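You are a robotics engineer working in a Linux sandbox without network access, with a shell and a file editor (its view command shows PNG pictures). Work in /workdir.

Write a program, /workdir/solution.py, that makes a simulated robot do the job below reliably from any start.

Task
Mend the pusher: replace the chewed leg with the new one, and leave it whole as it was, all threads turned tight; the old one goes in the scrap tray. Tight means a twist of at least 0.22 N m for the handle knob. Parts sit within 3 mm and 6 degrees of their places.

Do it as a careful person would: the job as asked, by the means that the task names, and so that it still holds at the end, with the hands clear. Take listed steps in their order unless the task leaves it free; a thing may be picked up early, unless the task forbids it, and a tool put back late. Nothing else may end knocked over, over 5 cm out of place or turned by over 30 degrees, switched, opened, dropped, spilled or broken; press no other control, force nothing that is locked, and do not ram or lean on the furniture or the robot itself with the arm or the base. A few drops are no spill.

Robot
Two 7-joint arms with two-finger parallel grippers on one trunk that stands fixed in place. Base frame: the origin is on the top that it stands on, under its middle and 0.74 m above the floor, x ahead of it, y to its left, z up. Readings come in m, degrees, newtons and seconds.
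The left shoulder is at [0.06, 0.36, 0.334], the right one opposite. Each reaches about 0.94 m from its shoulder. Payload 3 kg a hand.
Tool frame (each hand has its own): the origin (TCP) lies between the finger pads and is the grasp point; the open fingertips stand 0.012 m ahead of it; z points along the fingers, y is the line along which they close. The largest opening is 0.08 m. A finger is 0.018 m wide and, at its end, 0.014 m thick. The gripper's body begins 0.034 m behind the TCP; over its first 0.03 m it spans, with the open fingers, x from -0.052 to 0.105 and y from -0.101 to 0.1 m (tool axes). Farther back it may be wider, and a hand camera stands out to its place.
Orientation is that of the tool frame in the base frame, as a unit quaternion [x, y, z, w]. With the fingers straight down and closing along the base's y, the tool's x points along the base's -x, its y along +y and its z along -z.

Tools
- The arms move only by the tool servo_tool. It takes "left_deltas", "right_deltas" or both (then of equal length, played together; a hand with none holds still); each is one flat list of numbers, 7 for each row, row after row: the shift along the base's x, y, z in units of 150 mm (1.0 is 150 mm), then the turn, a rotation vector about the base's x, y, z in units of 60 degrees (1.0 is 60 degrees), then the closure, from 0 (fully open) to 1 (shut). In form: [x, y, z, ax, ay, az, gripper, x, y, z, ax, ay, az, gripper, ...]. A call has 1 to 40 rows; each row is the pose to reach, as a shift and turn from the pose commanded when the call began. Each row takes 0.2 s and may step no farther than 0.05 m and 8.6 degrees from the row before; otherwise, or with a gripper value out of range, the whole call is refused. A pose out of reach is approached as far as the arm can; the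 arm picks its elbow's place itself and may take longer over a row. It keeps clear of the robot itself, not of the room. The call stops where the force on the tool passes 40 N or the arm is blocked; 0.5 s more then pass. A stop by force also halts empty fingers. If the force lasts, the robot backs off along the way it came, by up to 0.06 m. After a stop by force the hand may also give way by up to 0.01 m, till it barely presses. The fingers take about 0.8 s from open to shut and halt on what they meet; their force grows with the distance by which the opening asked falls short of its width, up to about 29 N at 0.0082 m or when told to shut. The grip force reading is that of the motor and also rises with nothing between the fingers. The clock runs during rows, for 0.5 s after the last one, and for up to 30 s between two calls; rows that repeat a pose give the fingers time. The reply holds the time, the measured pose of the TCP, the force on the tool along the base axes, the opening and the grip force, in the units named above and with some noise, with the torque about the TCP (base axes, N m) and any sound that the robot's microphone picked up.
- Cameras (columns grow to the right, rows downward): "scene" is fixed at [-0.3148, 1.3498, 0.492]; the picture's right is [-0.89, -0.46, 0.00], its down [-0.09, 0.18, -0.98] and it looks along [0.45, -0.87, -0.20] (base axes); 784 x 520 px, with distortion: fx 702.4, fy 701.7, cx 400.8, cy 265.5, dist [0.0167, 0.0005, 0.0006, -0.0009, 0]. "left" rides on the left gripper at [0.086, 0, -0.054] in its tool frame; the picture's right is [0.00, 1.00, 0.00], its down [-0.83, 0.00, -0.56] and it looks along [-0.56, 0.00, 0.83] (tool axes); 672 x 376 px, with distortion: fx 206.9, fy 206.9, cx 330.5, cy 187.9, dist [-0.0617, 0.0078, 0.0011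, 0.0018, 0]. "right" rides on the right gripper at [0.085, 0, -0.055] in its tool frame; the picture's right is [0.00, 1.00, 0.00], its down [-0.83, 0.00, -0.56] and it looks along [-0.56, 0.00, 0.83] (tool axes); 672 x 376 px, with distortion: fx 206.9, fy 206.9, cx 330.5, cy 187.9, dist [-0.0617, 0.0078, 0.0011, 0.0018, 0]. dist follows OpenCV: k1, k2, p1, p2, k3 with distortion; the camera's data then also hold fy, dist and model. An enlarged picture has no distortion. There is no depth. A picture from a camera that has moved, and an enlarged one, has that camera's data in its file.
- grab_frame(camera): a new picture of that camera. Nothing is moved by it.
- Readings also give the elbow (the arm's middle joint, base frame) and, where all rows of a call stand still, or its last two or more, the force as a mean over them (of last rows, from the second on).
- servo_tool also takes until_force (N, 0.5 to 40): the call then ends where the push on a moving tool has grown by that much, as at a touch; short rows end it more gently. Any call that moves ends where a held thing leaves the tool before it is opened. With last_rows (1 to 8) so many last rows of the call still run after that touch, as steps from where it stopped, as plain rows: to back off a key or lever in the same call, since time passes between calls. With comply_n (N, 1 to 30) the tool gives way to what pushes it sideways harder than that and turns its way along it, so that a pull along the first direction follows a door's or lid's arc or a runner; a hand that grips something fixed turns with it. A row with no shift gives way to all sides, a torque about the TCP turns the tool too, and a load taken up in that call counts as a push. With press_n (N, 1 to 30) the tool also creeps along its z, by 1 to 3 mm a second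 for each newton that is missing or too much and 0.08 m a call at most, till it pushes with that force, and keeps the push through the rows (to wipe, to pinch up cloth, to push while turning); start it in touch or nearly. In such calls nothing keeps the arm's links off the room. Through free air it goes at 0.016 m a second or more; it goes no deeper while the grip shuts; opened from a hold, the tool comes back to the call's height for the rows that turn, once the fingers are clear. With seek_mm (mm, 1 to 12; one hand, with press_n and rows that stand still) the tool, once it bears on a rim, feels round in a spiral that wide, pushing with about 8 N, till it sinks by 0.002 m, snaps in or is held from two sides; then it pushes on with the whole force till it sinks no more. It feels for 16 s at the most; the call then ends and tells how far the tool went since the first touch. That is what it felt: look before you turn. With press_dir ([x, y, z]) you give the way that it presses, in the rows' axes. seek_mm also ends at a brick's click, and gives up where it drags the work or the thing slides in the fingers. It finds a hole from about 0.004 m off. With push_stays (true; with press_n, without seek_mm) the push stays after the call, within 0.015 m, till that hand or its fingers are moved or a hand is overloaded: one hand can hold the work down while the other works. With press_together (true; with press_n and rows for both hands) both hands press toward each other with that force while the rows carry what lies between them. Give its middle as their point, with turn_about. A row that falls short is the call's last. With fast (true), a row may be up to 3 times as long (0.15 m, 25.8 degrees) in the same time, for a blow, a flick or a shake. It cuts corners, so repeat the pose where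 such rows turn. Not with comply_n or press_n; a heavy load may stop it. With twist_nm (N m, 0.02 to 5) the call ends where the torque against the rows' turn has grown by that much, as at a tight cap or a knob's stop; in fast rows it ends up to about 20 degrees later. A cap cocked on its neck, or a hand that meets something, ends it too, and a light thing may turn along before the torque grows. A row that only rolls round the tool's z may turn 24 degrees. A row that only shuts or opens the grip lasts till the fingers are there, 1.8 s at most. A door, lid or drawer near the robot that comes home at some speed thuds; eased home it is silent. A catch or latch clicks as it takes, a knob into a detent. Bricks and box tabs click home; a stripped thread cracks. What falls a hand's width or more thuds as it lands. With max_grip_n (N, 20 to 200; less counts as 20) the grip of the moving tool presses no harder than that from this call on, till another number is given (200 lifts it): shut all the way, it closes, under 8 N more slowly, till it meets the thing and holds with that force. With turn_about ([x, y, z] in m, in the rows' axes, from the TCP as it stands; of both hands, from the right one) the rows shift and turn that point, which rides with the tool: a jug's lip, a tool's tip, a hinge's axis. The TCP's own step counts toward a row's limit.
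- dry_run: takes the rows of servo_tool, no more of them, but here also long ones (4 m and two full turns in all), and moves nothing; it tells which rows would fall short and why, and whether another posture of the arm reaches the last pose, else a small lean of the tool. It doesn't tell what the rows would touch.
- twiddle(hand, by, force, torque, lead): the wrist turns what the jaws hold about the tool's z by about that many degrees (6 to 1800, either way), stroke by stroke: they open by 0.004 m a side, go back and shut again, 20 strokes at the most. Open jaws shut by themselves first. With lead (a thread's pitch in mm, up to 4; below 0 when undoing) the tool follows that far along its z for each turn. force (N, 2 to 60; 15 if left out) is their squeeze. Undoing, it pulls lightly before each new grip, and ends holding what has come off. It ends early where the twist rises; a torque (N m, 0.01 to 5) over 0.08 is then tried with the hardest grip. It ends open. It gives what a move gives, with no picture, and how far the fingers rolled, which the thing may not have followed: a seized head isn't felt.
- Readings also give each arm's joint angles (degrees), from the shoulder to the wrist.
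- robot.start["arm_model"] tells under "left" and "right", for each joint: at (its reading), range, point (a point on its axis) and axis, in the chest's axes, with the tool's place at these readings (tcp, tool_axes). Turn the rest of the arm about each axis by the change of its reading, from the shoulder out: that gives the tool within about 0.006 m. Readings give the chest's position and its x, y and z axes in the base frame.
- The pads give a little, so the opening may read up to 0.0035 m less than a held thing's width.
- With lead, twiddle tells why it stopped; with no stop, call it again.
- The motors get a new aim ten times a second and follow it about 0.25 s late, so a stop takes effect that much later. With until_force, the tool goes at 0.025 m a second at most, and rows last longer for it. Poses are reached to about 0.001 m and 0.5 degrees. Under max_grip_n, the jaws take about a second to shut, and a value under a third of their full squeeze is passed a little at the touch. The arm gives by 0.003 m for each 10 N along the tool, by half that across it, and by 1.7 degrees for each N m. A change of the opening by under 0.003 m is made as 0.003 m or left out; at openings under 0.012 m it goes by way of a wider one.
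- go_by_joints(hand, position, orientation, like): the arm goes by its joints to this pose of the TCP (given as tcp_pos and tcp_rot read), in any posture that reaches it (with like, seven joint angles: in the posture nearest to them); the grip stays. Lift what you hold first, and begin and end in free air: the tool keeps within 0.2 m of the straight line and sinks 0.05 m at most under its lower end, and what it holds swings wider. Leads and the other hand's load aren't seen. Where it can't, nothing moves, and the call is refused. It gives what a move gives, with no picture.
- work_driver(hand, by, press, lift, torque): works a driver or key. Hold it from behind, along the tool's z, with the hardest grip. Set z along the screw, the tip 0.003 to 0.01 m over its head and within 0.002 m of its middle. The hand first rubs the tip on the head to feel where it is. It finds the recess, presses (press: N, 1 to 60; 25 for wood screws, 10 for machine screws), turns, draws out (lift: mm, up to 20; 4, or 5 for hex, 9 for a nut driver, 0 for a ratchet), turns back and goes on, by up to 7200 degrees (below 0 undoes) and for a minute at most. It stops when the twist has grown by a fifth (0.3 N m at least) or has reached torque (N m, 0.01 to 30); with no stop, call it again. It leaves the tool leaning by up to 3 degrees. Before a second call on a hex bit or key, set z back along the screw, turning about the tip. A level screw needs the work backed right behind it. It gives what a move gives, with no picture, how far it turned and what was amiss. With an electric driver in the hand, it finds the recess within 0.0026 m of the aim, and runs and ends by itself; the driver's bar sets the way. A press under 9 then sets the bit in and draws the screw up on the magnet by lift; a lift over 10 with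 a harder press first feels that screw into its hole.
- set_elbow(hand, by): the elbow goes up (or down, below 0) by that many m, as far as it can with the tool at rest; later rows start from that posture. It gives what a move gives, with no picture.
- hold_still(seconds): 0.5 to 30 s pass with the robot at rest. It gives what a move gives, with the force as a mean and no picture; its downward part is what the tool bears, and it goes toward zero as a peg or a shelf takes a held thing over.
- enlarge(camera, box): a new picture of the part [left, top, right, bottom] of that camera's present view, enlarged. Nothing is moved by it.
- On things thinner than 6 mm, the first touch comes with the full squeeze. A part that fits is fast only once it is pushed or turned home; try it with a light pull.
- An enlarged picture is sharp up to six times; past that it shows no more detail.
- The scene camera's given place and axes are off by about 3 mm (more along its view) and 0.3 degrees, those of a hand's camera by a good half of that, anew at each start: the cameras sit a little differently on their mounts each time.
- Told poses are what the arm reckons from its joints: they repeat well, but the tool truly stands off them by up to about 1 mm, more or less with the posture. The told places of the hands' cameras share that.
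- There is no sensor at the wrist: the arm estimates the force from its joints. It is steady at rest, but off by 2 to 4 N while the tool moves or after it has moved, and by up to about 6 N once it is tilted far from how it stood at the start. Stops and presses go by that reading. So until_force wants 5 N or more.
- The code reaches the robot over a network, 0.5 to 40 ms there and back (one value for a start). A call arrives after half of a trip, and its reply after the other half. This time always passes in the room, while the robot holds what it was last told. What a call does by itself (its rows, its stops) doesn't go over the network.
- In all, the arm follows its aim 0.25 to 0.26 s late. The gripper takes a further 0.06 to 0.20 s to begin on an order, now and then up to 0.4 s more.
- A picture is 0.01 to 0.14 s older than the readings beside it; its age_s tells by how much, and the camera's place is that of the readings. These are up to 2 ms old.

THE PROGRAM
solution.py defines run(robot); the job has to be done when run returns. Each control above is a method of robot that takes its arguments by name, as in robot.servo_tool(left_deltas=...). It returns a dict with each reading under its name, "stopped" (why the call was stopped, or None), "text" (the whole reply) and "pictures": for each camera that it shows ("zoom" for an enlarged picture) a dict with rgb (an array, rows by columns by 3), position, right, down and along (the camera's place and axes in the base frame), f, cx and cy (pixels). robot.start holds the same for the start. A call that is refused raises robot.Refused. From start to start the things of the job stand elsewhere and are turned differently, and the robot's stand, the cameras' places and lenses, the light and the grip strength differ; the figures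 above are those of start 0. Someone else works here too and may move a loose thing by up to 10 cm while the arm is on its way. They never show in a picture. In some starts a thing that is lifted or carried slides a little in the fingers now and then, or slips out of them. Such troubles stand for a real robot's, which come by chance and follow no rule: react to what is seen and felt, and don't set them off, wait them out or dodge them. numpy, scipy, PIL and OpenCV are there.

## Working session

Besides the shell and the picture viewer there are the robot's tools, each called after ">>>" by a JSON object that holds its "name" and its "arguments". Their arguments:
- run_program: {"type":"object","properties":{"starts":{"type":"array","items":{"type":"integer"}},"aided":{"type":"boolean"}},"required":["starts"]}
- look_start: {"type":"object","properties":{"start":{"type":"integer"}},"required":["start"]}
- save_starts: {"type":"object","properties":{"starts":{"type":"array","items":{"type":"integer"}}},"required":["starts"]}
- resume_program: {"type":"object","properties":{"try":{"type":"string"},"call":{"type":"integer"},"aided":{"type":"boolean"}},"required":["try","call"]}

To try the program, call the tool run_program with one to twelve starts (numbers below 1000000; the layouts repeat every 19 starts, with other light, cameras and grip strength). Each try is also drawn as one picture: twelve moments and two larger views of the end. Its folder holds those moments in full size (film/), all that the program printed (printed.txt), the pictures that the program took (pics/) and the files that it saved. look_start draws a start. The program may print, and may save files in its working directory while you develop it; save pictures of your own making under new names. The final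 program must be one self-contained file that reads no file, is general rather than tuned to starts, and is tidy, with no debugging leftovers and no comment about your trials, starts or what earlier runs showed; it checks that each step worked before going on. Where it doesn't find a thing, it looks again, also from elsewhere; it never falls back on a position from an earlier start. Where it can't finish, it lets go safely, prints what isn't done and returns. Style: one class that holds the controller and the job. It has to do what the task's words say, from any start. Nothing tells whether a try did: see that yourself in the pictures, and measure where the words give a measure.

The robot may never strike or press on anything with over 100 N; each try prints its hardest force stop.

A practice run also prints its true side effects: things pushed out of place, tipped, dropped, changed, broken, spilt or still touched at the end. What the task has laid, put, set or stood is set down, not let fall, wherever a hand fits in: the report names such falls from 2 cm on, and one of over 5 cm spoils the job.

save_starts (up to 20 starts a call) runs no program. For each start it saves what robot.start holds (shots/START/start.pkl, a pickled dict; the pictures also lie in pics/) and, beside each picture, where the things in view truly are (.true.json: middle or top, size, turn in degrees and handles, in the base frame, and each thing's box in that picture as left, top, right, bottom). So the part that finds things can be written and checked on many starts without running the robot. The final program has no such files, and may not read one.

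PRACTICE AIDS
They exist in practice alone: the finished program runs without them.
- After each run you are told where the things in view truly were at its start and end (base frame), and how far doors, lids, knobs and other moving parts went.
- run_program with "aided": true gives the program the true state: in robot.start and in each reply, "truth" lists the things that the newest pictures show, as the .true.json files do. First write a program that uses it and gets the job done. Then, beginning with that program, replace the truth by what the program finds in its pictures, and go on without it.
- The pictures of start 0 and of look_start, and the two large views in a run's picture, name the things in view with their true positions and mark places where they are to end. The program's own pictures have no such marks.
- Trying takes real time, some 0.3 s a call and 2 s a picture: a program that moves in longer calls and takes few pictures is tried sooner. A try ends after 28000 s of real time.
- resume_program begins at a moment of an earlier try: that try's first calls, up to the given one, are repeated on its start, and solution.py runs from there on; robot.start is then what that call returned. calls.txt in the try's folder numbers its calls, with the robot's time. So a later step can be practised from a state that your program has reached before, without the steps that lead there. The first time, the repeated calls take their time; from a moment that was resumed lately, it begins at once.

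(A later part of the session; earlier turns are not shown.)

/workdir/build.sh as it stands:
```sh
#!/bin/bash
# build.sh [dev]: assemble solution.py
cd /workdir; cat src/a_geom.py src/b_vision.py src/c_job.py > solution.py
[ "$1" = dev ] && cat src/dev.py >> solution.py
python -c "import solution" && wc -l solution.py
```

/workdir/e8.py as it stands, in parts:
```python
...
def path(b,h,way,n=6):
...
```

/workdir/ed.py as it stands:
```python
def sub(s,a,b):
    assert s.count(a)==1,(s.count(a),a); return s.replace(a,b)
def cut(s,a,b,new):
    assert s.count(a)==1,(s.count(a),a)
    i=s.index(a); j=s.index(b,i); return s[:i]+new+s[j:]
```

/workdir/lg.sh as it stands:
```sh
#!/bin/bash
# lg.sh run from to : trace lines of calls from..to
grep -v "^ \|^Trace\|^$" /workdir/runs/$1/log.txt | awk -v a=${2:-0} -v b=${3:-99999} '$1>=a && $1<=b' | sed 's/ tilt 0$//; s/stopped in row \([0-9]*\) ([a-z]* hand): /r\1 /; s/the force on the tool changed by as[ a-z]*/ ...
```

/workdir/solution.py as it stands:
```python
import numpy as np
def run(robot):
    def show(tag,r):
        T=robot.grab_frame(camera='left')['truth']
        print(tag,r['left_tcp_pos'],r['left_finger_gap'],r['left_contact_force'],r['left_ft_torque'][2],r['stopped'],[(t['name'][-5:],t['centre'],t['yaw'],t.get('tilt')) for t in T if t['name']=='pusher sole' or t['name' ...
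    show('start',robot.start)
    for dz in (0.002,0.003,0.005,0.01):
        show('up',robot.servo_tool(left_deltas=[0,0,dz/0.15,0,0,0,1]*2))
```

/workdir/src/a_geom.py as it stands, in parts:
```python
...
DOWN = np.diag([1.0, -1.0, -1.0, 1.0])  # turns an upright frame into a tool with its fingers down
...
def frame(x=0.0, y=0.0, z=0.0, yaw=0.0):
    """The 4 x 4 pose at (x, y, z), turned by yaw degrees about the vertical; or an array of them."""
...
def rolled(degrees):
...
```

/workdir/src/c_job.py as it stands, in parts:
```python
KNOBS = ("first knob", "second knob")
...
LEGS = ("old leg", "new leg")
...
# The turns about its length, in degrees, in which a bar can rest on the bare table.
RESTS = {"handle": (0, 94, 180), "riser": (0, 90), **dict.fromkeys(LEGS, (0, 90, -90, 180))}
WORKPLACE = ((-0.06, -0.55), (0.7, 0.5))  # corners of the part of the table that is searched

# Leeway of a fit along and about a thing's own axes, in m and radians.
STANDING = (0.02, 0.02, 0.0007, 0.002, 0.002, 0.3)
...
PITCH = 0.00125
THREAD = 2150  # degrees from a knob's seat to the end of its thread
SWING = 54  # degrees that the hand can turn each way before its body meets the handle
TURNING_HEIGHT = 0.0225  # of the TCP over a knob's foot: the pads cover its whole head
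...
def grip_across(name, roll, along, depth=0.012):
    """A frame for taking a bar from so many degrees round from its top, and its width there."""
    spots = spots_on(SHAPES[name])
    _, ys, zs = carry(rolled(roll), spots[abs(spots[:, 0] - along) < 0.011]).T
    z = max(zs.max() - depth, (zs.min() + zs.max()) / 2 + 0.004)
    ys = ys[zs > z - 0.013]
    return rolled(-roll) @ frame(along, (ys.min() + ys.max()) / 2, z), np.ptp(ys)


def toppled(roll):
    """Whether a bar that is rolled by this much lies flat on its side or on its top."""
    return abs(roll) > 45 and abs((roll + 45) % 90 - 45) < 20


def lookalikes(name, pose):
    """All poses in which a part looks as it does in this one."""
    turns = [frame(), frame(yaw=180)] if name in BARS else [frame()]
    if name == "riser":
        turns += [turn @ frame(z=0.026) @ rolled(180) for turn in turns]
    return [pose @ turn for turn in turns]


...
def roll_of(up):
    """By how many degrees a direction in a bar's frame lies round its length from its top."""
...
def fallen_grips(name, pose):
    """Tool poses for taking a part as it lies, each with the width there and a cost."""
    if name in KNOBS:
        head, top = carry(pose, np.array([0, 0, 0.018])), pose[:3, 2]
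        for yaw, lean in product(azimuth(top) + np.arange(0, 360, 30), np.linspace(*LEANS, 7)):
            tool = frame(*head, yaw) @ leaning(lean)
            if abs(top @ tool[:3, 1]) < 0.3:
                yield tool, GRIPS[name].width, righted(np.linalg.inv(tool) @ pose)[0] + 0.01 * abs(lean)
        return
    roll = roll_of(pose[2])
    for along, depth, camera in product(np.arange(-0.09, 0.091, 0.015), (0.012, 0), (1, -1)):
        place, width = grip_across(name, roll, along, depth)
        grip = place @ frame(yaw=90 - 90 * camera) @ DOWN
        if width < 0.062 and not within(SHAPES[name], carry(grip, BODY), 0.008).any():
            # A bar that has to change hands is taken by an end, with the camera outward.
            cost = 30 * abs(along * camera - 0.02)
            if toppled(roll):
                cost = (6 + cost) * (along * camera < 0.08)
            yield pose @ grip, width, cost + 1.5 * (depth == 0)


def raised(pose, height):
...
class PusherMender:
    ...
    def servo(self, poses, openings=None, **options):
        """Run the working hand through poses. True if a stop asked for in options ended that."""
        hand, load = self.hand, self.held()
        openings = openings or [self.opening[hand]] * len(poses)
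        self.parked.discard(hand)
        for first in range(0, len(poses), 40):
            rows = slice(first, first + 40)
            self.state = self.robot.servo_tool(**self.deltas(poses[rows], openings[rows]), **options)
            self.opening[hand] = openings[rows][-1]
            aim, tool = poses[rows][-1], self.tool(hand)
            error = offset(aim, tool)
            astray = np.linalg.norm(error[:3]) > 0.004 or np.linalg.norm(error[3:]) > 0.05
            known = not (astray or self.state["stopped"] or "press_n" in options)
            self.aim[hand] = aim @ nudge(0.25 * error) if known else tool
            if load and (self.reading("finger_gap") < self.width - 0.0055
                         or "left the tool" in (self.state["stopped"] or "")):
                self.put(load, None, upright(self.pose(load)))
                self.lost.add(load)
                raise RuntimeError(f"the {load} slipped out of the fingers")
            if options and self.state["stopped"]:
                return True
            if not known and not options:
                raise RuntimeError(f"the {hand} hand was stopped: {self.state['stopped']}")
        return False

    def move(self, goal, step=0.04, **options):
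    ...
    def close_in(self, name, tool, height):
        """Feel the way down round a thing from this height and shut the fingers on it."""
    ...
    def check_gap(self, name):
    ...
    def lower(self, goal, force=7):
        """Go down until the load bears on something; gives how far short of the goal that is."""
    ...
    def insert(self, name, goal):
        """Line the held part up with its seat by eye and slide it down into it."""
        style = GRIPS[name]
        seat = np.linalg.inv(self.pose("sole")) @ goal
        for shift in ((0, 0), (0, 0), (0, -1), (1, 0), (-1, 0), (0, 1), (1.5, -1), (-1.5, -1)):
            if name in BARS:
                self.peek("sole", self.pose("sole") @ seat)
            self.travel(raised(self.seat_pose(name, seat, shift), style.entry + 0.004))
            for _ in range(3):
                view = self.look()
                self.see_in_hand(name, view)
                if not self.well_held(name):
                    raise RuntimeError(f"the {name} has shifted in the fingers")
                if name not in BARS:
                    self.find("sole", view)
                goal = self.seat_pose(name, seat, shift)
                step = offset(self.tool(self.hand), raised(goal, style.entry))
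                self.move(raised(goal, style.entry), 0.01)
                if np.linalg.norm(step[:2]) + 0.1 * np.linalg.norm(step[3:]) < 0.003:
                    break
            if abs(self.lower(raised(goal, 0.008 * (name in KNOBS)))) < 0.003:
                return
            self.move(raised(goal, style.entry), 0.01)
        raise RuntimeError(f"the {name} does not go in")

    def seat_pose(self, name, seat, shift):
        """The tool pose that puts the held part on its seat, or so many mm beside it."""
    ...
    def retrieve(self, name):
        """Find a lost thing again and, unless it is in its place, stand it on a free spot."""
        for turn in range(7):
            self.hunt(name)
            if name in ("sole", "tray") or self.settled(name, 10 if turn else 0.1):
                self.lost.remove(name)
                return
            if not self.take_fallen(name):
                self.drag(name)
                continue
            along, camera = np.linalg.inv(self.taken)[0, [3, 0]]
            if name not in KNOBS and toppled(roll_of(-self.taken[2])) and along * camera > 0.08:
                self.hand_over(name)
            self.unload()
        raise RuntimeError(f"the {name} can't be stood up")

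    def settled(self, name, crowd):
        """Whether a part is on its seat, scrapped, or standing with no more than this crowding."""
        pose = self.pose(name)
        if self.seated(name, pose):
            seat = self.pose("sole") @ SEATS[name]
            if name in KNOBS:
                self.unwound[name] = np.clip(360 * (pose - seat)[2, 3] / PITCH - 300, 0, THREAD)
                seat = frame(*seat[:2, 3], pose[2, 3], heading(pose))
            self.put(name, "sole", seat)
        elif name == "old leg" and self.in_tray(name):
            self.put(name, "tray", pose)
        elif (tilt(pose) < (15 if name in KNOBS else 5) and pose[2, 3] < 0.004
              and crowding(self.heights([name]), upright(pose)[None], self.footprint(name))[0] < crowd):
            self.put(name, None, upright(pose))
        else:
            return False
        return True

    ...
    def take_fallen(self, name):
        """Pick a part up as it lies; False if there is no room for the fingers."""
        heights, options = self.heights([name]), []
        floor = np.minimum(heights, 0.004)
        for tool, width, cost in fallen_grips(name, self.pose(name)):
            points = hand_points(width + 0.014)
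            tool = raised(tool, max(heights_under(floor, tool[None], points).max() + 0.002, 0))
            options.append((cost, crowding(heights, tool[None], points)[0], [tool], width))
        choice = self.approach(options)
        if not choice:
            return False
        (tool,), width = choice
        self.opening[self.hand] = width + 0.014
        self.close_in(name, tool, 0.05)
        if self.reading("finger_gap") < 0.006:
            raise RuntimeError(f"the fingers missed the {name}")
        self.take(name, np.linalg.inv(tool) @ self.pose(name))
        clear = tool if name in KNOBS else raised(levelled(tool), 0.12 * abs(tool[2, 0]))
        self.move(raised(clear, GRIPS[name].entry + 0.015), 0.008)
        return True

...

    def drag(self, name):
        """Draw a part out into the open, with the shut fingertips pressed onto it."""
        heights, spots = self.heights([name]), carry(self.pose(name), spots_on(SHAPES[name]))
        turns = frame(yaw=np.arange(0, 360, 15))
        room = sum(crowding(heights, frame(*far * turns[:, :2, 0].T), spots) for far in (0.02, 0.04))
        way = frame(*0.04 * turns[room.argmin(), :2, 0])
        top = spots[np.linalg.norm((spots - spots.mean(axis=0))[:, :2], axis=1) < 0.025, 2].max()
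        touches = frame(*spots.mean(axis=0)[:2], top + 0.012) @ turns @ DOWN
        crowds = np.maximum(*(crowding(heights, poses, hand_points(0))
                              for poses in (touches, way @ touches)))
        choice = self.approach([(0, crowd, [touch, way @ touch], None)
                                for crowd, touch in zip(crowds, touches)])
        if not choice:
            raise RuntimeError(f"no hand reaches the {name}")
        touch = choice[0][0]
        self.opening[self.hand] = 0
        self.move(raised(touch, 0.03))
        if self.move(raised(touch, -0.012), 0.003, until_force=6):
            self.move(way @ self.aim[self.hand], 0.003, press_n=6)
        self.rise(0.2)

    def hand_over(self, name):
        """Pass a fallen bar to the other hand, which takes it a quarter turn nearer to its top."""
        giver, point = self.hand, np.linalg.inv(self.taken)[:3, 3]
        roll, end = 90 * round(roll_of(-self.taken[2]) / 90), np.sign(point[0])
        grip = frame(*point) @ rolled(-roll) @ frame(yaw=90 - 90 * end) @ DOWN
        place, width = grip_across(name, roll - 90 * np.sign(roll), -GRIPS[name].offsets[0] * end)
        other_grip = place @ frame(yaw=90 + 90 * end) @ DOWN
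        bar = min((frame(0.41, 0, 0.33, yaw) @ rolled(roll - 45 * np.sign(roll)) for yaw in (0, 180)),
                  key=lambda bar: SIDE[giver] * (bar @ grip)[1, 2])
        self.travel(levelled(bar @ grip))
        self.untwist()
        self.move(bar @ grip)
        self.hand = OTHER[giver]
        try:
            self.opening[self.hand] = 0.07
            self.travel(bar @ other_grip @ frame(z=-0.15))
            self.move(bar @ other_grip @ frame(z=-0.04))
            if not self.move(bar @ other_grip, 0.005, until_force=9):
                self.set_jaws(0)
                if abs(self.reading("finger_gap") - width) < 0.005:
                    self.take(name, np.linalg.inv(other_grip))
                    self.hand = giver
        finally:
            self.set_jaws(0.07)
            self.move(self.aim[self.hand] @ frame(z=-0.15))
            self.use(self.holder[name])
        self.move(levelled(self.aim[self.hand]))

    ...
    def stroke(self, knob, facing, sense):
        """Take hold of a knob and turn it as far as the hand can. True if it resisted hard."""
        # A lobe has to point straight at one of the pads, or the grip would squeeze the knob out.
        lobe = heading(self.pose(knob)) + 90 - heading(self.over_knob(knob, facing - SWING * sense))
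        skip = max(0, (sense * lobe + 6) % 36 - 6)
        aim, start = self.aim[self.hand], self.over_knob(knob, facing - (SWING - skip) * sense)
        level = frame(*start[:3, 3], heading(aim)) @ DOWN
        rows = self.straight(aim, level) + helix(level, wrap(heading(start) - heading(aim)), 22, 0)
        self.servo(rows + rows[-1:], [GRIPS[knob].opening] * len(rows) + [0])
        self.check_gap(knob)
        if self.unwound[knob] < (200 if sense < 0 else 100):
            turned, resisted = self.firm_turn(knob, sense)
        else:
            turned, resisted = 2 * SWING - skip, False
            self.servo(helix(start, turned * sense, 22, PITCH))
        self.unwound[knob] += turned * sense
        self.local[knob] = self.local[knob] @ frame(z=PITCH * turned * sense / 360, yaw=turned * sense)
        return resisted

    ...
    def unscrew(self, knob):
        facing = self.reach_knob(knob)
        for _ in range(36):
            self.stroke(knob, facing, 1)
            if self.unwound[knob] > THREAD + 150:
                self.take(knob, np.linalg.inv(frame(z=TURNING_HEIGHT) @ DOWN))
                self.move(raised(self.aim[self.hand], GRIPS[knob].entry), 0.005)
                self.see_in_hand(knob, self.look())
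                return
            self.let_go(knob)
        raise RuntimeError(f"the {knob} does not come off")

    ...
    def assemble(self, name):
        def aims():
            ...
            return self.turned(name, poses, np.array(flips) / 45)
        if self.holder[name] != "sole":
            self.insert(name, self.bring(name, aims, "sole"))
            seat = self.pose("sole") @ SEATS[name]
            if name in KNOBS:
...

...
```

```bash
cd /workdir && cp src/c_job.py tmp/c_job_038.py && cat > tmp/ed40.py <<'EOF'
import sys; sys.path.insert(0,'/workdir')
from ed import *
s=open('src/c_job.py').read()
# 1 leg insertion
s=sub(s,'''        for shift in ((0, 0), (0, 0), (0, -1), (1, 0), (-1, 0), (0, 1), (1.5, -1), (-1.5, -1)):
''','''        for x, y in ((0, 0), (0, 0), (1, 0), (-1, 0), (0, -1), (0, 1), (2, 0), (-2, 0)):
            shift = (x, y - 2.5 * (name in LEGS))
''')
s=sub(s,'''                    break
            if abs(self.lower(raised(goal, 0.008''','''                    break
            # A leg comes down beside the sole and is laid flat against it before its lugs enter.
            if name in LEGS and not self.move(raised(goal, 0.024), 0.004, until_force=7):
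                goal = self.seat_pose(name, seat, (x, 1.5))
                self.move(raised(goal, 0.024), 0.001)
            if abs(self.lower(raised(goal, 0.008''')
# 2 loose knob
s=sub(s,'''SWING = 54 ''','''FREE = THREAD + 150  # and to where it has surely come off
SWING = 54 ''')
s=sub(s,'''                self.unwound[name] = np.clip(360 * (pose - seat)[2, 3] / PITCH - 300, 0, THREAD)
''','''                rise = (pose - seat)[2, 3]
                if rise < 0.006 or self.unwound[name] <= FREE:
                    self.unwound[name] = np.clip(360 * rise / PITCH - 300, 0, THREAD)
''')
s=sub(s,'''        self.check_gap(knob)
        if self.unwound[knob] < (200''','''        self.check_gap(knob)
        if self.unwound[knob] > FREE:  # it only lies on its stud, and a turn would drag the pusher
            return False
        if self.unwound[knob] < (200''')
s=sub(s,'''self.unwound[knob] > THREAD + 150:''','''self.unwound[knob] > FREE:''')
s=sub(s,'''        if self.holder[name] != "sole":
            self.insert(name''','''        if name in KNOBS and self.holder[name] == "sole" and self.unwound[name] > FREE:
            self.unscrew(name)
        if self.holder[name] != "sole":
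            self.insert(name''')
# 3 servo
s=sub(s,'''            astray = np.linalg.norm(error[:3]) > 0.004 or np.linalg.norm(error[3:]) > 0.05
            known = not (astray or self.state["stopped"] or "press_n" in options)
''','''            astray = max(np.linalg.norm(error[:3]) / 0.004, np.linalg.norm(error[3:]) / 0.05)
            known = not (astray > 1 or self.state["stopped"] or "press_n" in options)
''')
s=sub(s,'''            if not known and not options:
''','''            if not options and (astray > 2 or self.state["stopped"]):
''')
# 4 fallen legs
s=sub(s,'''RESTS = {"handle": (0, 94, 180), "riser": (0, 90), **dict.fromkeys(LEGS, (0, 90, -90, 180))}
''','''RESTS = {"handle": (0, 94, 180), "riser": (0, 90),
         **dict.fromkeys(LEGS, (0, 90, 180, -39, -90, -124))}
TOPPLED = 60  # degrees of that turn from which it takes both hands to stand a bar up
''')
s=cut(s,'def toppled(roll):','def lookalikes','')
s=sub(s,'''    z = max(zs.max() - depth, (zs.min() + zs.max()) / 2 + 0.004)
''','''    z = max(zs.max() - depth, zs.min() + min(0.016, np.ptp(zs) / 2 + 0.004))
''')
s=sub(s,'''    for along, depth, camera in product(np.arange(-0.09, 0.091, 0.015), (0.012, 0), (1, -1)):
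''','''    for along, depth, camera in product((0, 0.02, -0.02, 0.075, -0.075, 0.09, -0.09),
                                        (0.018, 0.009, 0), (1, -1)):
''')
s=sub(s,'''            if toppled(roll):
''','''            if abs(roll) > TOPPLED:
''')
s=sub(s,'''cost + 1.5 * (depth == 0)''','''cost + np.interp(depth, (0, 0.009, 0.018), (1.5, 0.4, 0))''')
s=sub(s,'''            if not self.take_fallen(name):
                self.drag(name)
                continue
            along, camera = np.linalg.inv(self.taken)[0, [3, 0]]
            if name not in KNOBS and toppled(roll_of(-self.taken[2])) and along * camera > 0.08:
                self.hand_over(name)
''','''            width = self.take_fallen(name)
            if not width:
                self.drag(name, turn)
                continue
            along, camera = np.linalg.inv(self.taken)[0, [3, 0]]
            if (name not in KNOBS and abs(roll_of(-self.taken[2])) > TOPPLED and along * camera > 0.08
                    and abs(self.width - width) < 0.008):
                self.hand_over(name)
''')
s=sub(s,'''"""Pick a part up as it lies; False if there is no room for the fingers."""''','''"""Pick a part up as it lies; gives its expected width there, or None if there is no room."""''')
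s=sub(s,'''        if not choice:
            return False
        (tool,), width = choice''','''        if not choice:
            return None
        (tool,), width = choice''')
s=sub(s,'''        self.close_in(name, tool, 0.05)
''','''        self.close_in(name, tool, 0.05)
        self.move(raised(tool, 0.012), 0.004)
''')
s=sub(s,'''GRIPS[name].entry + 0.015), 0.008)
        return True''','''GRIPS[name].entry + 0.015), 0.008)
        return width''')
s=sub(s,'''"""Pass a fallen bar to the other hand, which takes it a quarter turn nearer to its top."""''','''"""Pass a fallen bar to the other hand, which takes it by its top or else by its side."""''')
s=sub(s,'''        roll, end = 90 * round(roll_of(-self.taken[2]) / 90), np.sign(point[0])
''','''        roll, end = roll_of(-self.taken[2]), np.sign(point[0])
        next_roll = 90 * np.sign(roll) * (abs(roll) > 135)
''')
s=sub(s,'grip_across(name, roll - 90 * np.sign(roll), ','grip_across(name, next_roll, ')
s=sub(s,'rolled(roll - 45 * np.sign(roll))','rolled((roll + next_roll) / 2)')
# 5 drag
s=sub(s,'''    def drag(self, name):
        """Draw a part out into the open, with the shut fingertips pressed onto it."""''','''    def drag(self, name, tries):
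        """Draw a part out into the open, another way each time, with the fingertips pressed on it."""''')
s=sub(s,'turns[room.argmin(), :2, 0]','turns[np.argsort(room)[2 * tries], :2, 0]')
s=sub(s,'''        top = spots[np.linalg.norm((spots - spots.mean(axis=0))[:, :2], axis=1) < 0.025, 2].max()
        touches = frame(*spots.mean(axis=0)[:2], top + 0.012) @ turns @ DOWN
''','''        top = spots[np.argmax(spots[:, 2] - 0.4 * np.linalg.norm(spots - spots.mean(axis=0), axis=1))]
        touches = frame(*top + (0, 0, 0.012)) @ turns @ DOWN
''')
open('src/c_job.py','w').write(s)
EOF
python tmp/ed40.py && ./build.sh dev && grep -n "toppled" solution.py; cat t14.py | head -60
```

```text
1823 solution.py
exec(open('t13.py').read().split("O={")[0])
r=sys.argv[1]; S=[s for s in pickle.load(open('runs/%s/log.pkl'%r,'rb')) if 'located' in s and s['located'][2] and (len(sys.argv)<4 or sys.argv[3] in s['located'][0])]
for s in S[:int(sys.argv[2])]:
    n,p,ok=s['located']; m=mender(r); P=s['poses']; m.nm=n; m.width=0; m.lost={n}; m.holder=dict.fromkeys(P); m.local=dict(P); m.local[n]=p; sim(m)
    for o,h in s['holder'].items():
        if h=='sole' and o!=n: m.put(o,'sole',P[o])
    m.aim={h:m.with_wrist(h,0.28,SIDE[h]*0.79,0.4,-45) for h in HANDS}; m.parked=set(HANDS)
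    lean=lambda t:np.degrees(np.arcsin(t[2,0])); t0=time.time()
    print(s['call'],n,'tilt %.0f'%tilt(p),end=' ')
    for k in range(4):
        if m.settled(n,10 if k else 0.1) or k and tilt(m.pose(n))<22: break
        if not m.take_fallen(n): print('drag',end=' '); break
        t=m.aim[m.hand]; print('|',m.hand[0],'%.0f'%lean(t),end=' ')
        along,camera=np.linalg.inv(m.taken)[0,[3,0]]
        if n not in KNOBS and toppled(roll_of(-m.taken[2])) and along*camera>0.08: m.hand_over(n); print('handed',end=' ')
        m.unload(); print('-> %.0f tilt %.0f'%(lean(m.aim[m.hand]),tilt(m.pose(n))),m.pose(n)[:2,3],end=' ')
    print('%.0fs'%(time.time()-t0))
```

>>> {"name": "run_program", "arguments": {"starts": [1,15,4,18,14,9,10,5], "aided": true}}

```text
start 1: the program ran to its end; ended at 1321 s after 977 calls; force stops 0; side effects: none; picture: runs/040_start1/film.png
truly, at the start (base frame, m): pusher sole middle [0.229, 0.21, 0.039], turned -91.0 degrees; leg middle [0.013, -0.114, 0.022], turned 10.0 degrees; leg middle [0.246, 0.21, 0.022], turned 89.0 degrees; riser middle [0.229, 0.21, 0.041], turned -91.0 degrees; pusher handle middle [0.229, 0.21, 0.092], turned -91.0 degrees; handle knob middle [0.231, 0.307, 0.076], turned -91.0 degrees; handle knob middle [0.226, 0.111, 0.076], turned -91.0 degrees; chewed leg middle [0.211, 0.21, 0.022], turned -91.0 degrees; scrap top [0.312, -0.176, 0.004], turned -98.0 degrees; pusher leaflet middle [0.51, 0.03, 0.133], turned -90.0 degrees; clamp knob middle [0.35, 0.527, 0.013], turned -90.0 degrees; clamp knob middle [0.35, 0.452, 0.013], turned -70.0 degrees; spacer middle [0.345, 0.595, 0.014], turned -90.0 degrees; spacer middle [0.345, 0.655, 0.014], turned -90.0 degrees; scrap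 tray middle [0.312, -0.176, 0.015], turned -98.0 degrees; feather middle [0.259, 0.516, 0.008], turned -93.0 degrees
truly, at the end (base frame, m): pusher sole middle [0.228, 0.208, 0.039], turned -91.0 degrees; leg middle [0.21, 0.209, 0.022], turned -91.0 degrees; leg middle [0.246, 0.208, 0.022], turned 89.0 degrees; riser middle [0.229, 0.209, 0.041], turned -91.0 degrees; pusher handle middle [0.229, 0.208, 0.092], turned -91.0 degrees; handle knob middle [0.23, 0.307, 0.076], turned 153.0 degrees; handle knob middle [0.226, 0.111, 0.076], turned 127.0 degrees; chewed leg middle [0.314, -0.176, 0.026], turned 82.0 degrees; scrap top [0.312, -0.176, 0.004], turned -98.0 degrees; feather board leaflet middle [0.543, 0.82, 0.133], turned -90.0 degrees; spacer middle [0.345, 0.655, 0.014], turned -90.0 degrees; feather middle [0.258, 0.655, 0.008], turned -88.0 degrees; feather middle [0.176, 0.657, 0.008], turned -93.0 degrees; feather middle [0.259, 0.609, 0.008], turned -92.0 degrees; spacer middle [0.345, 0.595, 0.014], turned -90.0 degrees; feather middle [0.175, 0.609, 0.008], turned -90.0 degrees
Trying to fit the new leg: there is no way to bring the new leg to its place
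Trying to fit the new leg: there is no way to bring the new leg to its place
Trying to fit the new leg: there is no way to bring the new leg to its place
Trying to fit the new leg: there is no way to bring the new leg to its place
The pusher is mended.

start 15: the program ran to its end; ended at 957 s after 674 calls; force stops 0; side effects: none; picture: runs/040_start15/film.png
truly, at the start (base frame, m): pusher sole middle [0.216, 0.207, 0.039], turned -84.0 degrees; leg middle [0.386, 0.063, 0.022], turned 9.0 degrees; leg middle [0.233, 0.208, 0.022], turned 96.0 degrees; riser middle [0.216, 0.207, 0.041], turned -84.0 degrees; pusher handle middle [0.216, 0.207, 0.092], turned -84.0 degrees; handle knob middle [0.205, 0.303, 0.076], turned -84.0 degrees; handle knob middle [0.226, 0.108, 0.076], turned -84.0 degrees; chewed leg middle [0.198, 0.205, 0.022], turned -84.0 degrees; scrap top [0.435, -0.189, 0.004], turned -86.0 degrees; pusher leaflet middle [0.624, 0.043, 0.133], turned -89.0 degrees; feather middle [0.276, 0.465, 0.008], turned -91.0 degrees; feather middle [0.275, 0.417, 0.008], turned -88.0 degrees; feather middle [0.275, 0.51, 0.008], turned -87.0 degrees; feather middle [0.359, 0.466, 0.008], turned -93.0 degrees; feather middle [0.358, 0.418, 0.008], turned -90.0 degrees; feather middle [0.358, 0.511, 0.008], turned -89.0 degrees
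truly, at the end (base frame, m): pusher sole middle [0.216, 0.205, 0.039], turned -84.0 degrees; leg middle [0.198, 0.203, 0.022], turned -84.0 degrees; leg middle [0.234, 0.207, 0.022], turned 96.0 degrees; riser middle [0.216, 0.205, 0.041], turned -83.0 degrees; pusher handle middle [0.216, 0.205, 0.092], turned -84.0 degrees; handle knob middle [0.204, 0.303, 0.076], turned 160.0 degrees; handle knob middle [0.226, 0.108, 0.076], turned 131.0 degrees; chewed leg middle [0.437, -0.189, 0.026], turned -85.0 degrees; scrap top [0.435, -0.189, 0.004], turned -85.0 degrees; feather middle [0.276, 0.607, 0.008], turned -93.0 degrees; feather middle [0.358, 0.605, 0.008], turned -88.0 degrees
The pusher is mended.

start 4: the program ran to its end; ended at 974 s after 675 calls; force stops 0; side effects: none; picture: runs/040_start4/film.png
truly, at the start (base frame, m): pusher sole middle [0.25, 0.141, 0.039], turned -39.0 degrees; leg middle [0.264, -0.063, 0.022], turned -166.0 degrees; riser middle [0.25, 0.141, 0.041], turned -39.0 degrees; pusher handle middle [0.25, 0.141, 0.092], turned -39.0 degrees; handle knob middle [0.174, 0.201, 0.076], turned -39.0 degrees; handle knob middle [0.327, 0.079, 0.076], turned -39.0 degrees; chewed leg middle [0.239, 0.127, 0.022], turned -39.0 degrees; scrap top [0.455, -0.17, 0.004], turned -90.0 degrees; pusher leaflet middle [0.617, 0.001, 0.133], turned -91.0 degrees; clamp knob middle [0.45, 0.402, 0.013], turned -70.0 degrees; clamp knob middle [0.45, 0.477, 0.013], turned -90.0 degrees; scrap tray middle [0.455, -0.17, 0.015], turned -90.0 degrees; feather middle [0.358, 0.418, 0.008], turned -90.0 degrees; spacer middle [0.445, 0.545, 0.014], turned -90.0 degrees; feather middle [0.359, 0.466, 0.008], turned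 -93.0 degrees; feather middle [0.358, 0.511, 0.008], turned -89.0 degrees
truly, at the end (base frame, m): pusher sole middle [0.251, 0.142, 0.039], turned -39.0 degrees; leg middle [0.24, 0.128, 0.022], turned -39.0 degrees; leg middle [0.263, 0.156, 0.022], turned 141.0 degrees; riser middle [0.252, 0.142, 0.041], turned -39.0 degrees; pusher handle middle [0.251, 0.142, 0.092], turned -39.0 degrees; handle knob middle [0.174, 0.203, 0.076], turned -177.0 degrees; handle knob middle [0.327, 0.08, 0.076], turned -178.0 degrees; chewed leg middle [0.447, -0.169, 0.026], turned -90.0 degrees; scrap top [0.455, -0.17, 0.004], turned -90.0 degrees; feather middle [0.276, 0.607, 0.008], turned -93.0 degrees; feather middle [0.358, 0.605, 0.008], turned -88.0 degrees
Trying to make room round the pusher: the sole did not come to stand
The pusher is mended.

start 18: the program ran to its end; ended at 948 s after 684 calls; force stops 0; side effects: none; picture: runs/040_start18/film.png
truly, at the start (base frame, m): pusher sole middle [0.244, 0.13, 0.039], turned -55.0 degrees; leg middle [0.14, -0.144, 0.022], turned 78.0 degrees; leg middle [0.258, 0.141, 0.022], turned 125.0 degrees; riser middle [0.244, 0.13, 0.041], turned -55.0 degrees; pusher handle middle [0.244, 0.13, 0.092], turned -55.0 degrees; handle knob middle [0.187, 0.209, 0.076], turned -55.0 degrees; handle knob middle [0.301, 0.05, 0.076], turned -55.0 degrees; chewed leg middle [0.229, 0.12, 0.022], turned -55.0 degrees; scrap top [0.405, -0.12, 0.004], turned -90.0 degrees; pusher leaflet middle [0.584, 0.1, 0.133], turned -90.0 degrees; clamp knob middle [0.4, 0.452, 0.013], turned -70.0 degrees; clamp knob middle [0.4, 0.527, 0.013], turned -90.0 degrees; spacer middle [0.395, 0.595,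 0.014], turned -90.0 degrees; feather middle [0.308, 0.468, 0.008], turned -90.0 degrees; feather middle [0.309, 0.516, 0.008], turned -93.0 degrees; feather middle [0.308, 0.561, 0.008], turned -89.0 degrees
truly, at the end (base frame, m): pusher sole middle [0.243, 0.129, 0.039], turned -54.0 degrees; leg middle [0.229, 0.119, 0.022], turned -54.0 degrees; leg middle [0.258, 0.14, 0.022], turned 126.0 degrees; riser middle [0.244, 0.129, 0.041], turned -54.0 degrees; pusher handle middle [0.244, 0.13, 0.092], turned -54.0 degrees; handle knob middle [0.185, 0.209, 0.076], turned -173.0 degrees; handle knob middle [0.3, 0.05, 0.076], turned 162.0 degrees; chewed leg middle [0.408, -0.119, 0.026], turned -90.0 degrees; scrap top [0.405, -0.12, 0.004], turned -90.0 degrees; feather middle [0.308, 0.655, 0.008], turned -88.0 degrees; feather middle [0.226, 0.657, 0.008], turned -93.0 degrees; spacer middle [0.395, 0.655, 0.014], turned -90.0 degrees; feather middle [0.309, 0.609, 0.008], turned -92.0 degrees; feather middle [0.225, 0.609, 0.008], turned -90.0 degrees; feather board leaflet middle [0.593, 0.82, 0.133], turned -90.0 degrees; spacer middle [0.395, 0.595, 0.014], turned -90.0 degrees
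The pusher is mended.

start 14: the program ran to its end; ended at 963 s after 683 calls; force stops 0; side effects: none; picture: runs/040_start14/film.png
truly, at the start (base frame, m): pusher sole middle [0.291, 0.143, 0.039], turned -45.0 degrees; leg middle [0.304, 0.155, 0.022], turned 135.0 degrees; riser middle [0.291, 0.143, 0.041], turned -45.0 degrees; pusher handle middle [0.291, 0.143, 0.092], turned -45.0 degrees; handle knob middle [0.222, 0.211, 0.076], turned -45.0 degrees; handle knob middle [0.362, 0.073, 0.076], turned -45.0 degrees; chewed leg middle [0.279, 0.13, 0.022], turned -45.0 degrees; clamp knob middle [0.4, 0.452, 0.013], turned -70.0 degrees; pusher leaflet middle [0.577, 0.134, 0.133], turned -90.0 degrees; clamp knob middle [0.4, 0.527, 0.013], turned -90.0 degrees; spacer middle [0.395, 0.595, 0.014], turned -90.0 degrees; scrap tray middle [0.405, -0.12, 0.015], turned -90.0 degrees; spacer middle [0.395, 0.655, 0.014], turned -90.0 degrees
truly, at the end (base frame, m): pusher sole middle [0.292, 0.142, 0.039], turned -44.0 degrees; leg middle [0.28, 0.13, 0.022], turned -44.0 degrees; leg middle [0.304, 0.155, 0.022], turned 136.0 degrees; riser middle [0.292, 0.143, 0.041], turned -44.0 degrees; pusher handle middle [0.292, 0.143, 0.092], turned -44.0 degrees; handle knob middle [0.221, 0.21, 0.076], turned -163.0 degrees; handle knob middle [0.362, 0.074, 0.076], turned 170.0 degrees; chewed leg middle [0.407, -0.12, 0.026], turned -90.0 degrees; scrap top [0.405, -0.12, 0.004], turned -90.0 degrees
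Trying to fit the new leg: the new leg is not where it was
The pusher is mended.

start 9: the program ran to its end; ended at 976 s after 681 calls; force stops 0; side effects: none; picture: runs/040_start9/film.png
truly, at the start (base frame, m): pusher sole middle [0.13, -0.163, 0.039], turned -68.0 degrees; leg middle [0.274, -0.21, 0.022], turned 101.0 degrees; leg middle [0.147, -0.157, 0.022], turned 112.0 degrees; riser middle [0.13, -0.163, 0.041], turned -68.0 degrees; pusher handle middle [0.13, -0.163, 0.092], turned -68.0 degrees; chewed leg middle [0.114, -0.17, 0.022], turned -68.0 degrees; pusher leaflet middle [0.534, 0.1, 0.133], turned -90.0 degrees; scrap tray middle [0.282, 0.029, 0.015], turned 172.0 degrees
truly, at the end (base frame, m): pusher sole middle [0.131, -0.165, 0.039], turned -67.0 degrees; leg middle [0.114, -0.172, 0.022], turned -67.0 degrees; leg middle [0.147, -0.158, 0.022], turned 113.0 degrees; riser middle [0.131, -0.165, 0.041], turned -67.0 degrees; pusher handle middle [0.131, -0.165, 0.092], turned -67.0 degrees; handle knob middle [0.169, -0.254, 0.076], turned 120.0 degrees; chewed leg middle [0.282, 0.029, 0.026], turned -7.0 degrees; scrap top [0.282, 0.029, 0.004], turned 172.0 degrees; feather board leaflet middle [0.543, 0.82, 0.133], turned -90.0 degrees; spacer middle [0.345, 0.655, 0.014], turned -90.0 degrees; feather middle [0.258, 0.655, 0.008], turned -88.0 degrees; feather middle [0.176, 0.657, 0.008], turned -93.0 degrees; feather middle [0.259, 0.609, 0.008], turned -92.0 degrees; spacer middle [0.345, 0.595, 0.014], turned -90.0 degrees; feather middle [0.175, 0.609, 0.008], turned -90.0 degrees
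Trying to fit the riser: the riser is not where it was
Trying to fit the riser: the riser is not where it was
The pusher is mended.

start 10: the program ran to its end; ended at 912 s after 640 calls; force stops 0; side effects: none; picture: runs/040_start10/film.png
truly, at the start (base frame, m): pusher sole middle [0.227, 0.073, 0.039], turned -117.0 degrees; leg middle [0.193, -0.094, 0.022], turned 173.0 degrees; leg middle [0.243, 0.065, 0.022], turned 63.0 degrees; riser middle [0.227, 0.073, 0.041], turned -117.0 degrees; pusher handle middle [0.227, 0.073, 0.092], turned -117.0 degrees; handle knob middle [0.272, 0.16, 0.076], turned -117.0 degrees; handle knob middle [0.182, -0.015, 0.076], turned -117.0 degrees; chewed leg middle [0.212, 0.081, 0.022], turned -117.0 degrees; scrap top [0.301, -0.27, 0.004], turned -166.0 degrees; pusher leaflet middle [0.562, 0.125, 0.133], turned -94.0 degrees; scrap tray middle [0.301, -0.27, 0.015], turned -166.0 degrees; clamp knob middle [0.45, 0.402, 0.013], turned -70.0 degrees; clamp knob middle [0.45, 0.477, 0.013], turned -90.0 degrees; feather middle [0.358, 0.418, 0.008], turned -90.0 degrees; feather middle [0.359, 0.466, 0.008], turned -93.0 degrees
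truly, at the end (base frame, m): pusher sole middle [0.23, 0.074, 0.039], turned -110.0 degrees; leg middle [0.213, 0.08, 0.022], turned -111.0 degrees; leg middle [0.247, 0.068, 0.022], turned 69.0 degrees; riser middle [0.231, 0.074, 0.041], turned -110.0 degrees; pusher handle middle [0.231, 0.074, 0.092], turned -110.0 degrees; handle knob middle [0.264, 0.166, 0.076], turned 130.0 degrees; handle knob middle [0.196, -0.017, 0.076], turned 109.0 degrees; chewed leg middle [0.3, -0.269, 0.026], turned -167.0 degrees; scrap top [0.301, -0.27, 0.004], turned -166.0 degrees; feather middle [0.276, 0.607, 0.008], turned -93.0 degrees; feather middle [0.358, 0.605, 0.008], turned -88.0 degrees
The pusher is mended.

start 5: the program ran to its end; ended at 965 s after 663 calls; force stops 0; side effects: none; picture: runs/040_start5/film.png
truly, at the start (base frame, m): pusher sole middle [0.317, 0.103, 0.039], turned -161.0 degrees; leg middle [0.171, -0.181, 0.022], turned -176.0 degrees; riser middle [0.317, 0.103, 0.041], turned -161.0 degrees; pusher handle middle [0.317, 0.103, 0.092], turned -161.0 degrees; handle knob middle [0.409, 0.135, 0.076], turned -161.0 degrees; handle knob middle [0.224, 0.071, 0.076], turned -161.0 degrees; chewed leg middle [0.311, 0.12, 0.022], turned -161.0 degrees; scrap top [0.455, -0.17, 0.004], turned -90.0 degrees; clamp knob middle [0.45, 0.402, 0.013], turned -70.0 degrees; pusher leaflet middle [0.614, 0.093, 0.133], turned -89.0 degrees; clamp knob middle [0.45, 0.477, 0.013], turned -90.0 degrees; spacer middle [0.445, 0.545, 0.014], turned -90.0 degrees; feather middle [0.358, 0.418, 0.008], turned -90.0 degrees; scrap tray middle [0.455, -0.17, 0.015], turned -90.0 degrees; spacer middle [0.445, 0.605, 0.014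], turned -90.0 degrees
truly, at the end (base frame, m): pusher sole middle [0.319, 0.101, 0.039], turned -159.0 degrees; leg middle [0.313, 0.118, 0.022], turned -159.0 degrees; leg middle [0.325, 0.084, 0.022], turned 21.0 degrees; riser middle [0.319, 0.101, 0.041], turned -159.0 degrees; pusher handle middle [0.318, 0.101, 0.092], turned -159.0 degrees; handle knob middle [0.411, 0.137, 0.076], turned 62.0 degrees; handle knob middle [0.228, 0.065, 0.076], turned -89.0 degrees; chewed leg middle [0.457, -0.17, 0.026], turned -90.0 degrees; scrap top [0.455, -0.17, 0.004], turned -90.0 degrees
Trying to fit the first knob: the sole is out of sight
The pusher is mended.
```

```bash
cd /workdir && for s in 1 15 4 18 14 9 10 5; do echo "== $s"; grep -h "SETBACK\|lower" runs/040_start$s/log.txt | awk '{ if ($3=="<") printf "%s:%s ", $1,$5; else printf "\n  %s\n", $0 }'; echo; done; grep -n "assemble new leg" runs/040_start1/log.txt
```

```text
== 1
53:0.0013 160:0.0002 268:0.0003 285:0.0006 301:0.0002 321:0.0001 342:-0.0023 364:-0.0007 385:-0.0002 
  387 572s   SETBACK there is no way to bring the new leg to its place
407:-0.0006 428:-0.0004 449:-0.0009 
  451 655s   SETBACK there is no way to bring the new leg to its place
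472:-0.0009 493:-0.0009 514:-0.0007 
  516 736s   SETBACK there is no way to bring the new leg to its place
543:-0.0007 570:-0.0008 597:-0.0008 
  599 830s   SETBACK there is no way to bring the new leg to its place
625:-0.0017 645:0.0002 667:-0.0002 688:0.0208 697:0.0223 707:-0.0006 727:-0.0004 850:-0.0002 969:0.0024 
== 15
53:0.002 160:0.0002 267:-0.0 284:-0.0005 300:-0.0008 319:-0.0004 340:-0.0001 362:-0.0001 383:0.0223 392:0.0209 402:-0.0002 421:-0.0004 542:-0.0009 666:0.0031 
== 4
53:0.0158 
  53 101s   SETBACK the sole did not come to stand
59:0.0158 175:0.0007 283:0.0011 299:0.0002 316:-0.0 335:-0.0006 356:-0.0001 378:-0.0007 401:-0.0003 420:-0.0001 542:0.0058 549:0.0002 668:0.0033 
== 18
53:0.0026 160:-0.0002 268:0.0002 285:0.0008 301:-0.0009 320:-0.0009 342:-0.0001 366:-0.0004 388:-0.0003 411:-0.001 431:-0.0005 553:-0.0005 677:0.0019 
== 14
53:0.0028 160:0.0004 268:0.0001 285:0.0006 301:-0.0004 320:0.0002 
  331 498s   SETBACK the new leg is not where it was
351:-0.001 376:0.0477 386:-0.0004 408:-0.0007 427:-0.0002 553:-0.0004 677:0.0034 
== 9
53:0.0013 160:0.0004 267:0.0007 283:0.0004 303:0.0004 325:-0.0001 346:-0.0002 
  356 538s   SETBACK the riser is not where it was

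  362 543s   SETBACK the riser is not where it was
383:-0.0003 408:0.0 427:-0.0004 553:-0.0003 674:0.001 
== 10
142:0.0007 253:0.0006 273:0.0006 290:0.0006 309:-0.001 330:0.0215 339:0.0024 361:0.0004 383:-0.0 403:0.0006 525:0.0003 
== 5
146:0.0003 256:-0.0001 273:-0.0001 289:-0.0003 308:-0.0005 332:-0.0002 357:-0.0008 379:0.0008 398:-0.0008 
  517 752s   SETBACK the sole is out of sight
524:0.0004 551:-0.0002 
220:324 486s  > assemble new leg r
264:389 574s  > assemble new leg l
309:453 656s  > assemble new leg l
354:518 738s  > assemble new leg l
417:601 832s  > assemble new leg l
```

```bash
cd /workdir && W=150 ./lg.sh 040_start1 324 460 | grep -v "> peek\|> set_down\|close_in\|> pick\|touch \[\|> unload\|> recover" | sed 's/  */ /g; s/ q \[.*//' | head -70
```

```text
324 486s fit old leg/tray n1 sup 0.76 d -1.0 -0.1 0.3 | 0.0 0.0 -0.4 err -0.7 -0.2 -0.2 -0.3
324 486s > assemble new leg r
324 486s < choose new leg sole None
328 493s < choose new leg left cost 22.2 goal [ 0.24 -0.1 ] 69
331 500s REFUSED go_by_joints it found no way there; nothing moved
332 500s fit new leg/None n2 sup 0.91 d 2.1 -1.0 2.0 | 0.0 -0.0 0.3 err 0.8 -0.1 -0.6 -0.4
337 506s fit new leg/left n1 sup 0.86 d -1.3 0.3 -1.0 | -0.0 0.9 0.1 err 0.7 -0.3 -1.2 -0.1
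337 506s < choose new leg sole None
338 506s < choose new leg left cost 3.4 goal [ 0.24 -0.1 ] 70
342 512s < lower -0.0023 gap 0.0125 39.8 z 0.0435
348 522s dry: (row 17: joint 1, 7 at its end (1 is at the shoulder); short by 0.031 m and 12.0 degrees; another posture of the arm reaches the last
349 522s dry: (row 13: joint 1, 2 at its end (1 is at the shoulder); short by 0.029 m and 1.0 degrees; another posture of the arm reaches the last 
349 522s < choose new leg sole None
350 522s < choose new leg left cost 3.1 goal [ 0.24 -0.08] 70
354 533s fit new leg/None n2 sup 0.96 d 0.0 -0.3 -0.0 | 0.0 -0.0 -0.4 err 0.8 -0.3 -0.5 -0.5
359 538s fit new leg/left n1 sup 0.73 d 0.0 0.4 -1.1 | 0.0 -0.4 0.1 err 0.6 -0.9 -0.5 -0.6
359 538s < choose new leg sole None
360 538s < choose new leg left cost 1.8 goal [ 0.24 -0.08] 69
364 543s < lower -0.0007 gap 0.0125 40.2 z 0.0437
370 552s dry: (row 17: joint 1, 7 at its end (1 is at the shoulder); short by 0.022 m and 11.0 degrees; another posture of the arm reaches the last
371 552s dry: (row 12: joint 1, 2 at its end (1 is at the shoulder); short by 0.012 m and 1.0 degrees; another posture of the arm reaches the last 
371 552s < choose new leg sole None
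372 552s < choose new leg left cost 3.0 goal [ 0.24 -0.08] 69
375 560s fit new leg/None n2 sup 0.96 d 0.3 -0.5 0.1 | 0.0 -0.0 0.1 err 1.1 -0.6 -0.4 -0.4
380 566s fit new leg/left n1 sup 0.64 d 0.2 0.1 -0.1 | 0.1 -0.3 -0.1 err 0.7 -1.0 -0.4 -0.4
380 566s < choose new leg sole None
381 566s < choose new leg left cost 1.7 goal [ 0.24 -0.08] 70
385 570s < lower -0.0002 gap 0.0125 39.6 z 0.0432
387 572s SETBACK there is no way to bring the new leg to its place
389 574s > assemble new leg l
392 581s dry: (row 17: joint 1, 7 at its end (1 is at the shoulder); short by 0.023 m and 11.0 degrees; another posture of the arm reaches the last
393 581s dry: (row 12: joint 1, 2 at its end (1 is at the shoulder); short by 0.012 m and 1.0 degrees; another posture of the arm reaches the last 
393 581s < choose new leg sole None
394 581s < choose new leg left cost 3.0 goal [ 0.24 -0.08] 70
397 589s fit new leg/None n2 sup 0.96 d -0.6 -0.0 0.0 | 0.0 -0.0 -0.1 err 0.6 -1.0 -0.5 -0.4
402 594s fit new leg/left n1 sup 0.72 d 0.3 0.1 -0.3 | 0.1 -0.4 -0.2 err 0.5 -1.3 -0.6 -0.5
402 594s < choose new leg sole None
403 594s < choose new leg left cost 1.7 goal [ 0.24 -0.08] 69
407 599s < lower -0.0006 gap 0.0125 39.4 z 0.0431
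413 608s dry: (row 17: joint 1, 7 at its end (1 is at the shoulder); short by 0.023 m and 11.0 degrees; another posture of the arm reaches the last
414 608s dry: (row 12: joint 1, 2 at its end (1 is at the shoulder); short by 0.012 m and 1.0 degrees; another posture of the arm reaches the last 
414 608s < choose new leg sole None
415 608s < choose new leg left cost 3.0 goal [ 0.24 -0.08] 69
418 616s fit new leg/None n2 sup 0.96 d -0.0 0.6 0.0 | 0.0 -0.0 0.0 err 1.1 -0.4 -0.5 -0.5
423 622s fit new leg/left n1 sup 0.73 d 0.3 0.3 -0.7 | 0.1 -0.2 -0.1 err 0.6 -0.5 -0.5 0.5
423 622s < choose new leg sole None
424 622s < choose new leg left cost 1.7 goal [ 0.24 -0.08] 70
428 626s < lower -0.0004 gap 0.0125 39.3 z 0.0437
434 635s dry: (row 17: joint 1, 7 at its end (1 is at the shoulder); short by 0.023 m and 11.0 degrees; another posture of the arm reaches the last
435 635s dry: (row 12: joint 1, 2 at its end (1 is at the shoulder); short by 0.012 m and 1.0 degrees; another posture of the arm reaches the last 
435 635s < choose new leg sole None
436 635s < choose new leg left cost 3.0 goal [ 0.24 -0.08] 70
439 643s fit new leg/None n2 sup 0.93 d -0.3 -0.3 0.1 | 0.0 -0.0 -0.0 err 0.5 -0.4 -0.4 -0.5
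444 648s fit new leg/left n1 sup 0.73 d 0.6 0.3 -0.8 | 0.0 -0.4 0.1 err 1.1 -0.2 -1.4 -0.4 tilt 1
444 648s < choose new leg sole None
445 648s < choose new leg left cost 1.7 goal [ 0.24 -0.08] 70
449 653s < lower -0.0009 gap 0.0125 40.3 z 0.0433
451 655s SETBACK there is no way to bring the new leg to its place
453 656s > assemble new leg l
457 664s dry: (row 17: joint 1, 7 at its end (1 is at the shoulder); short by 0.023 m and 11.0 degrees; another posture of the arm reaches the last
458 664s dry: (row 12: joint 1, 2 at its end (1 is at the shoulder); short by 0.012 m and 1.0 degrees; another posture of the arm reaches the last 
458 664s < choose new leg sole None
459 664s < choose new leg left cost 6.0 goal [ 0.24 -0.08] 70
```

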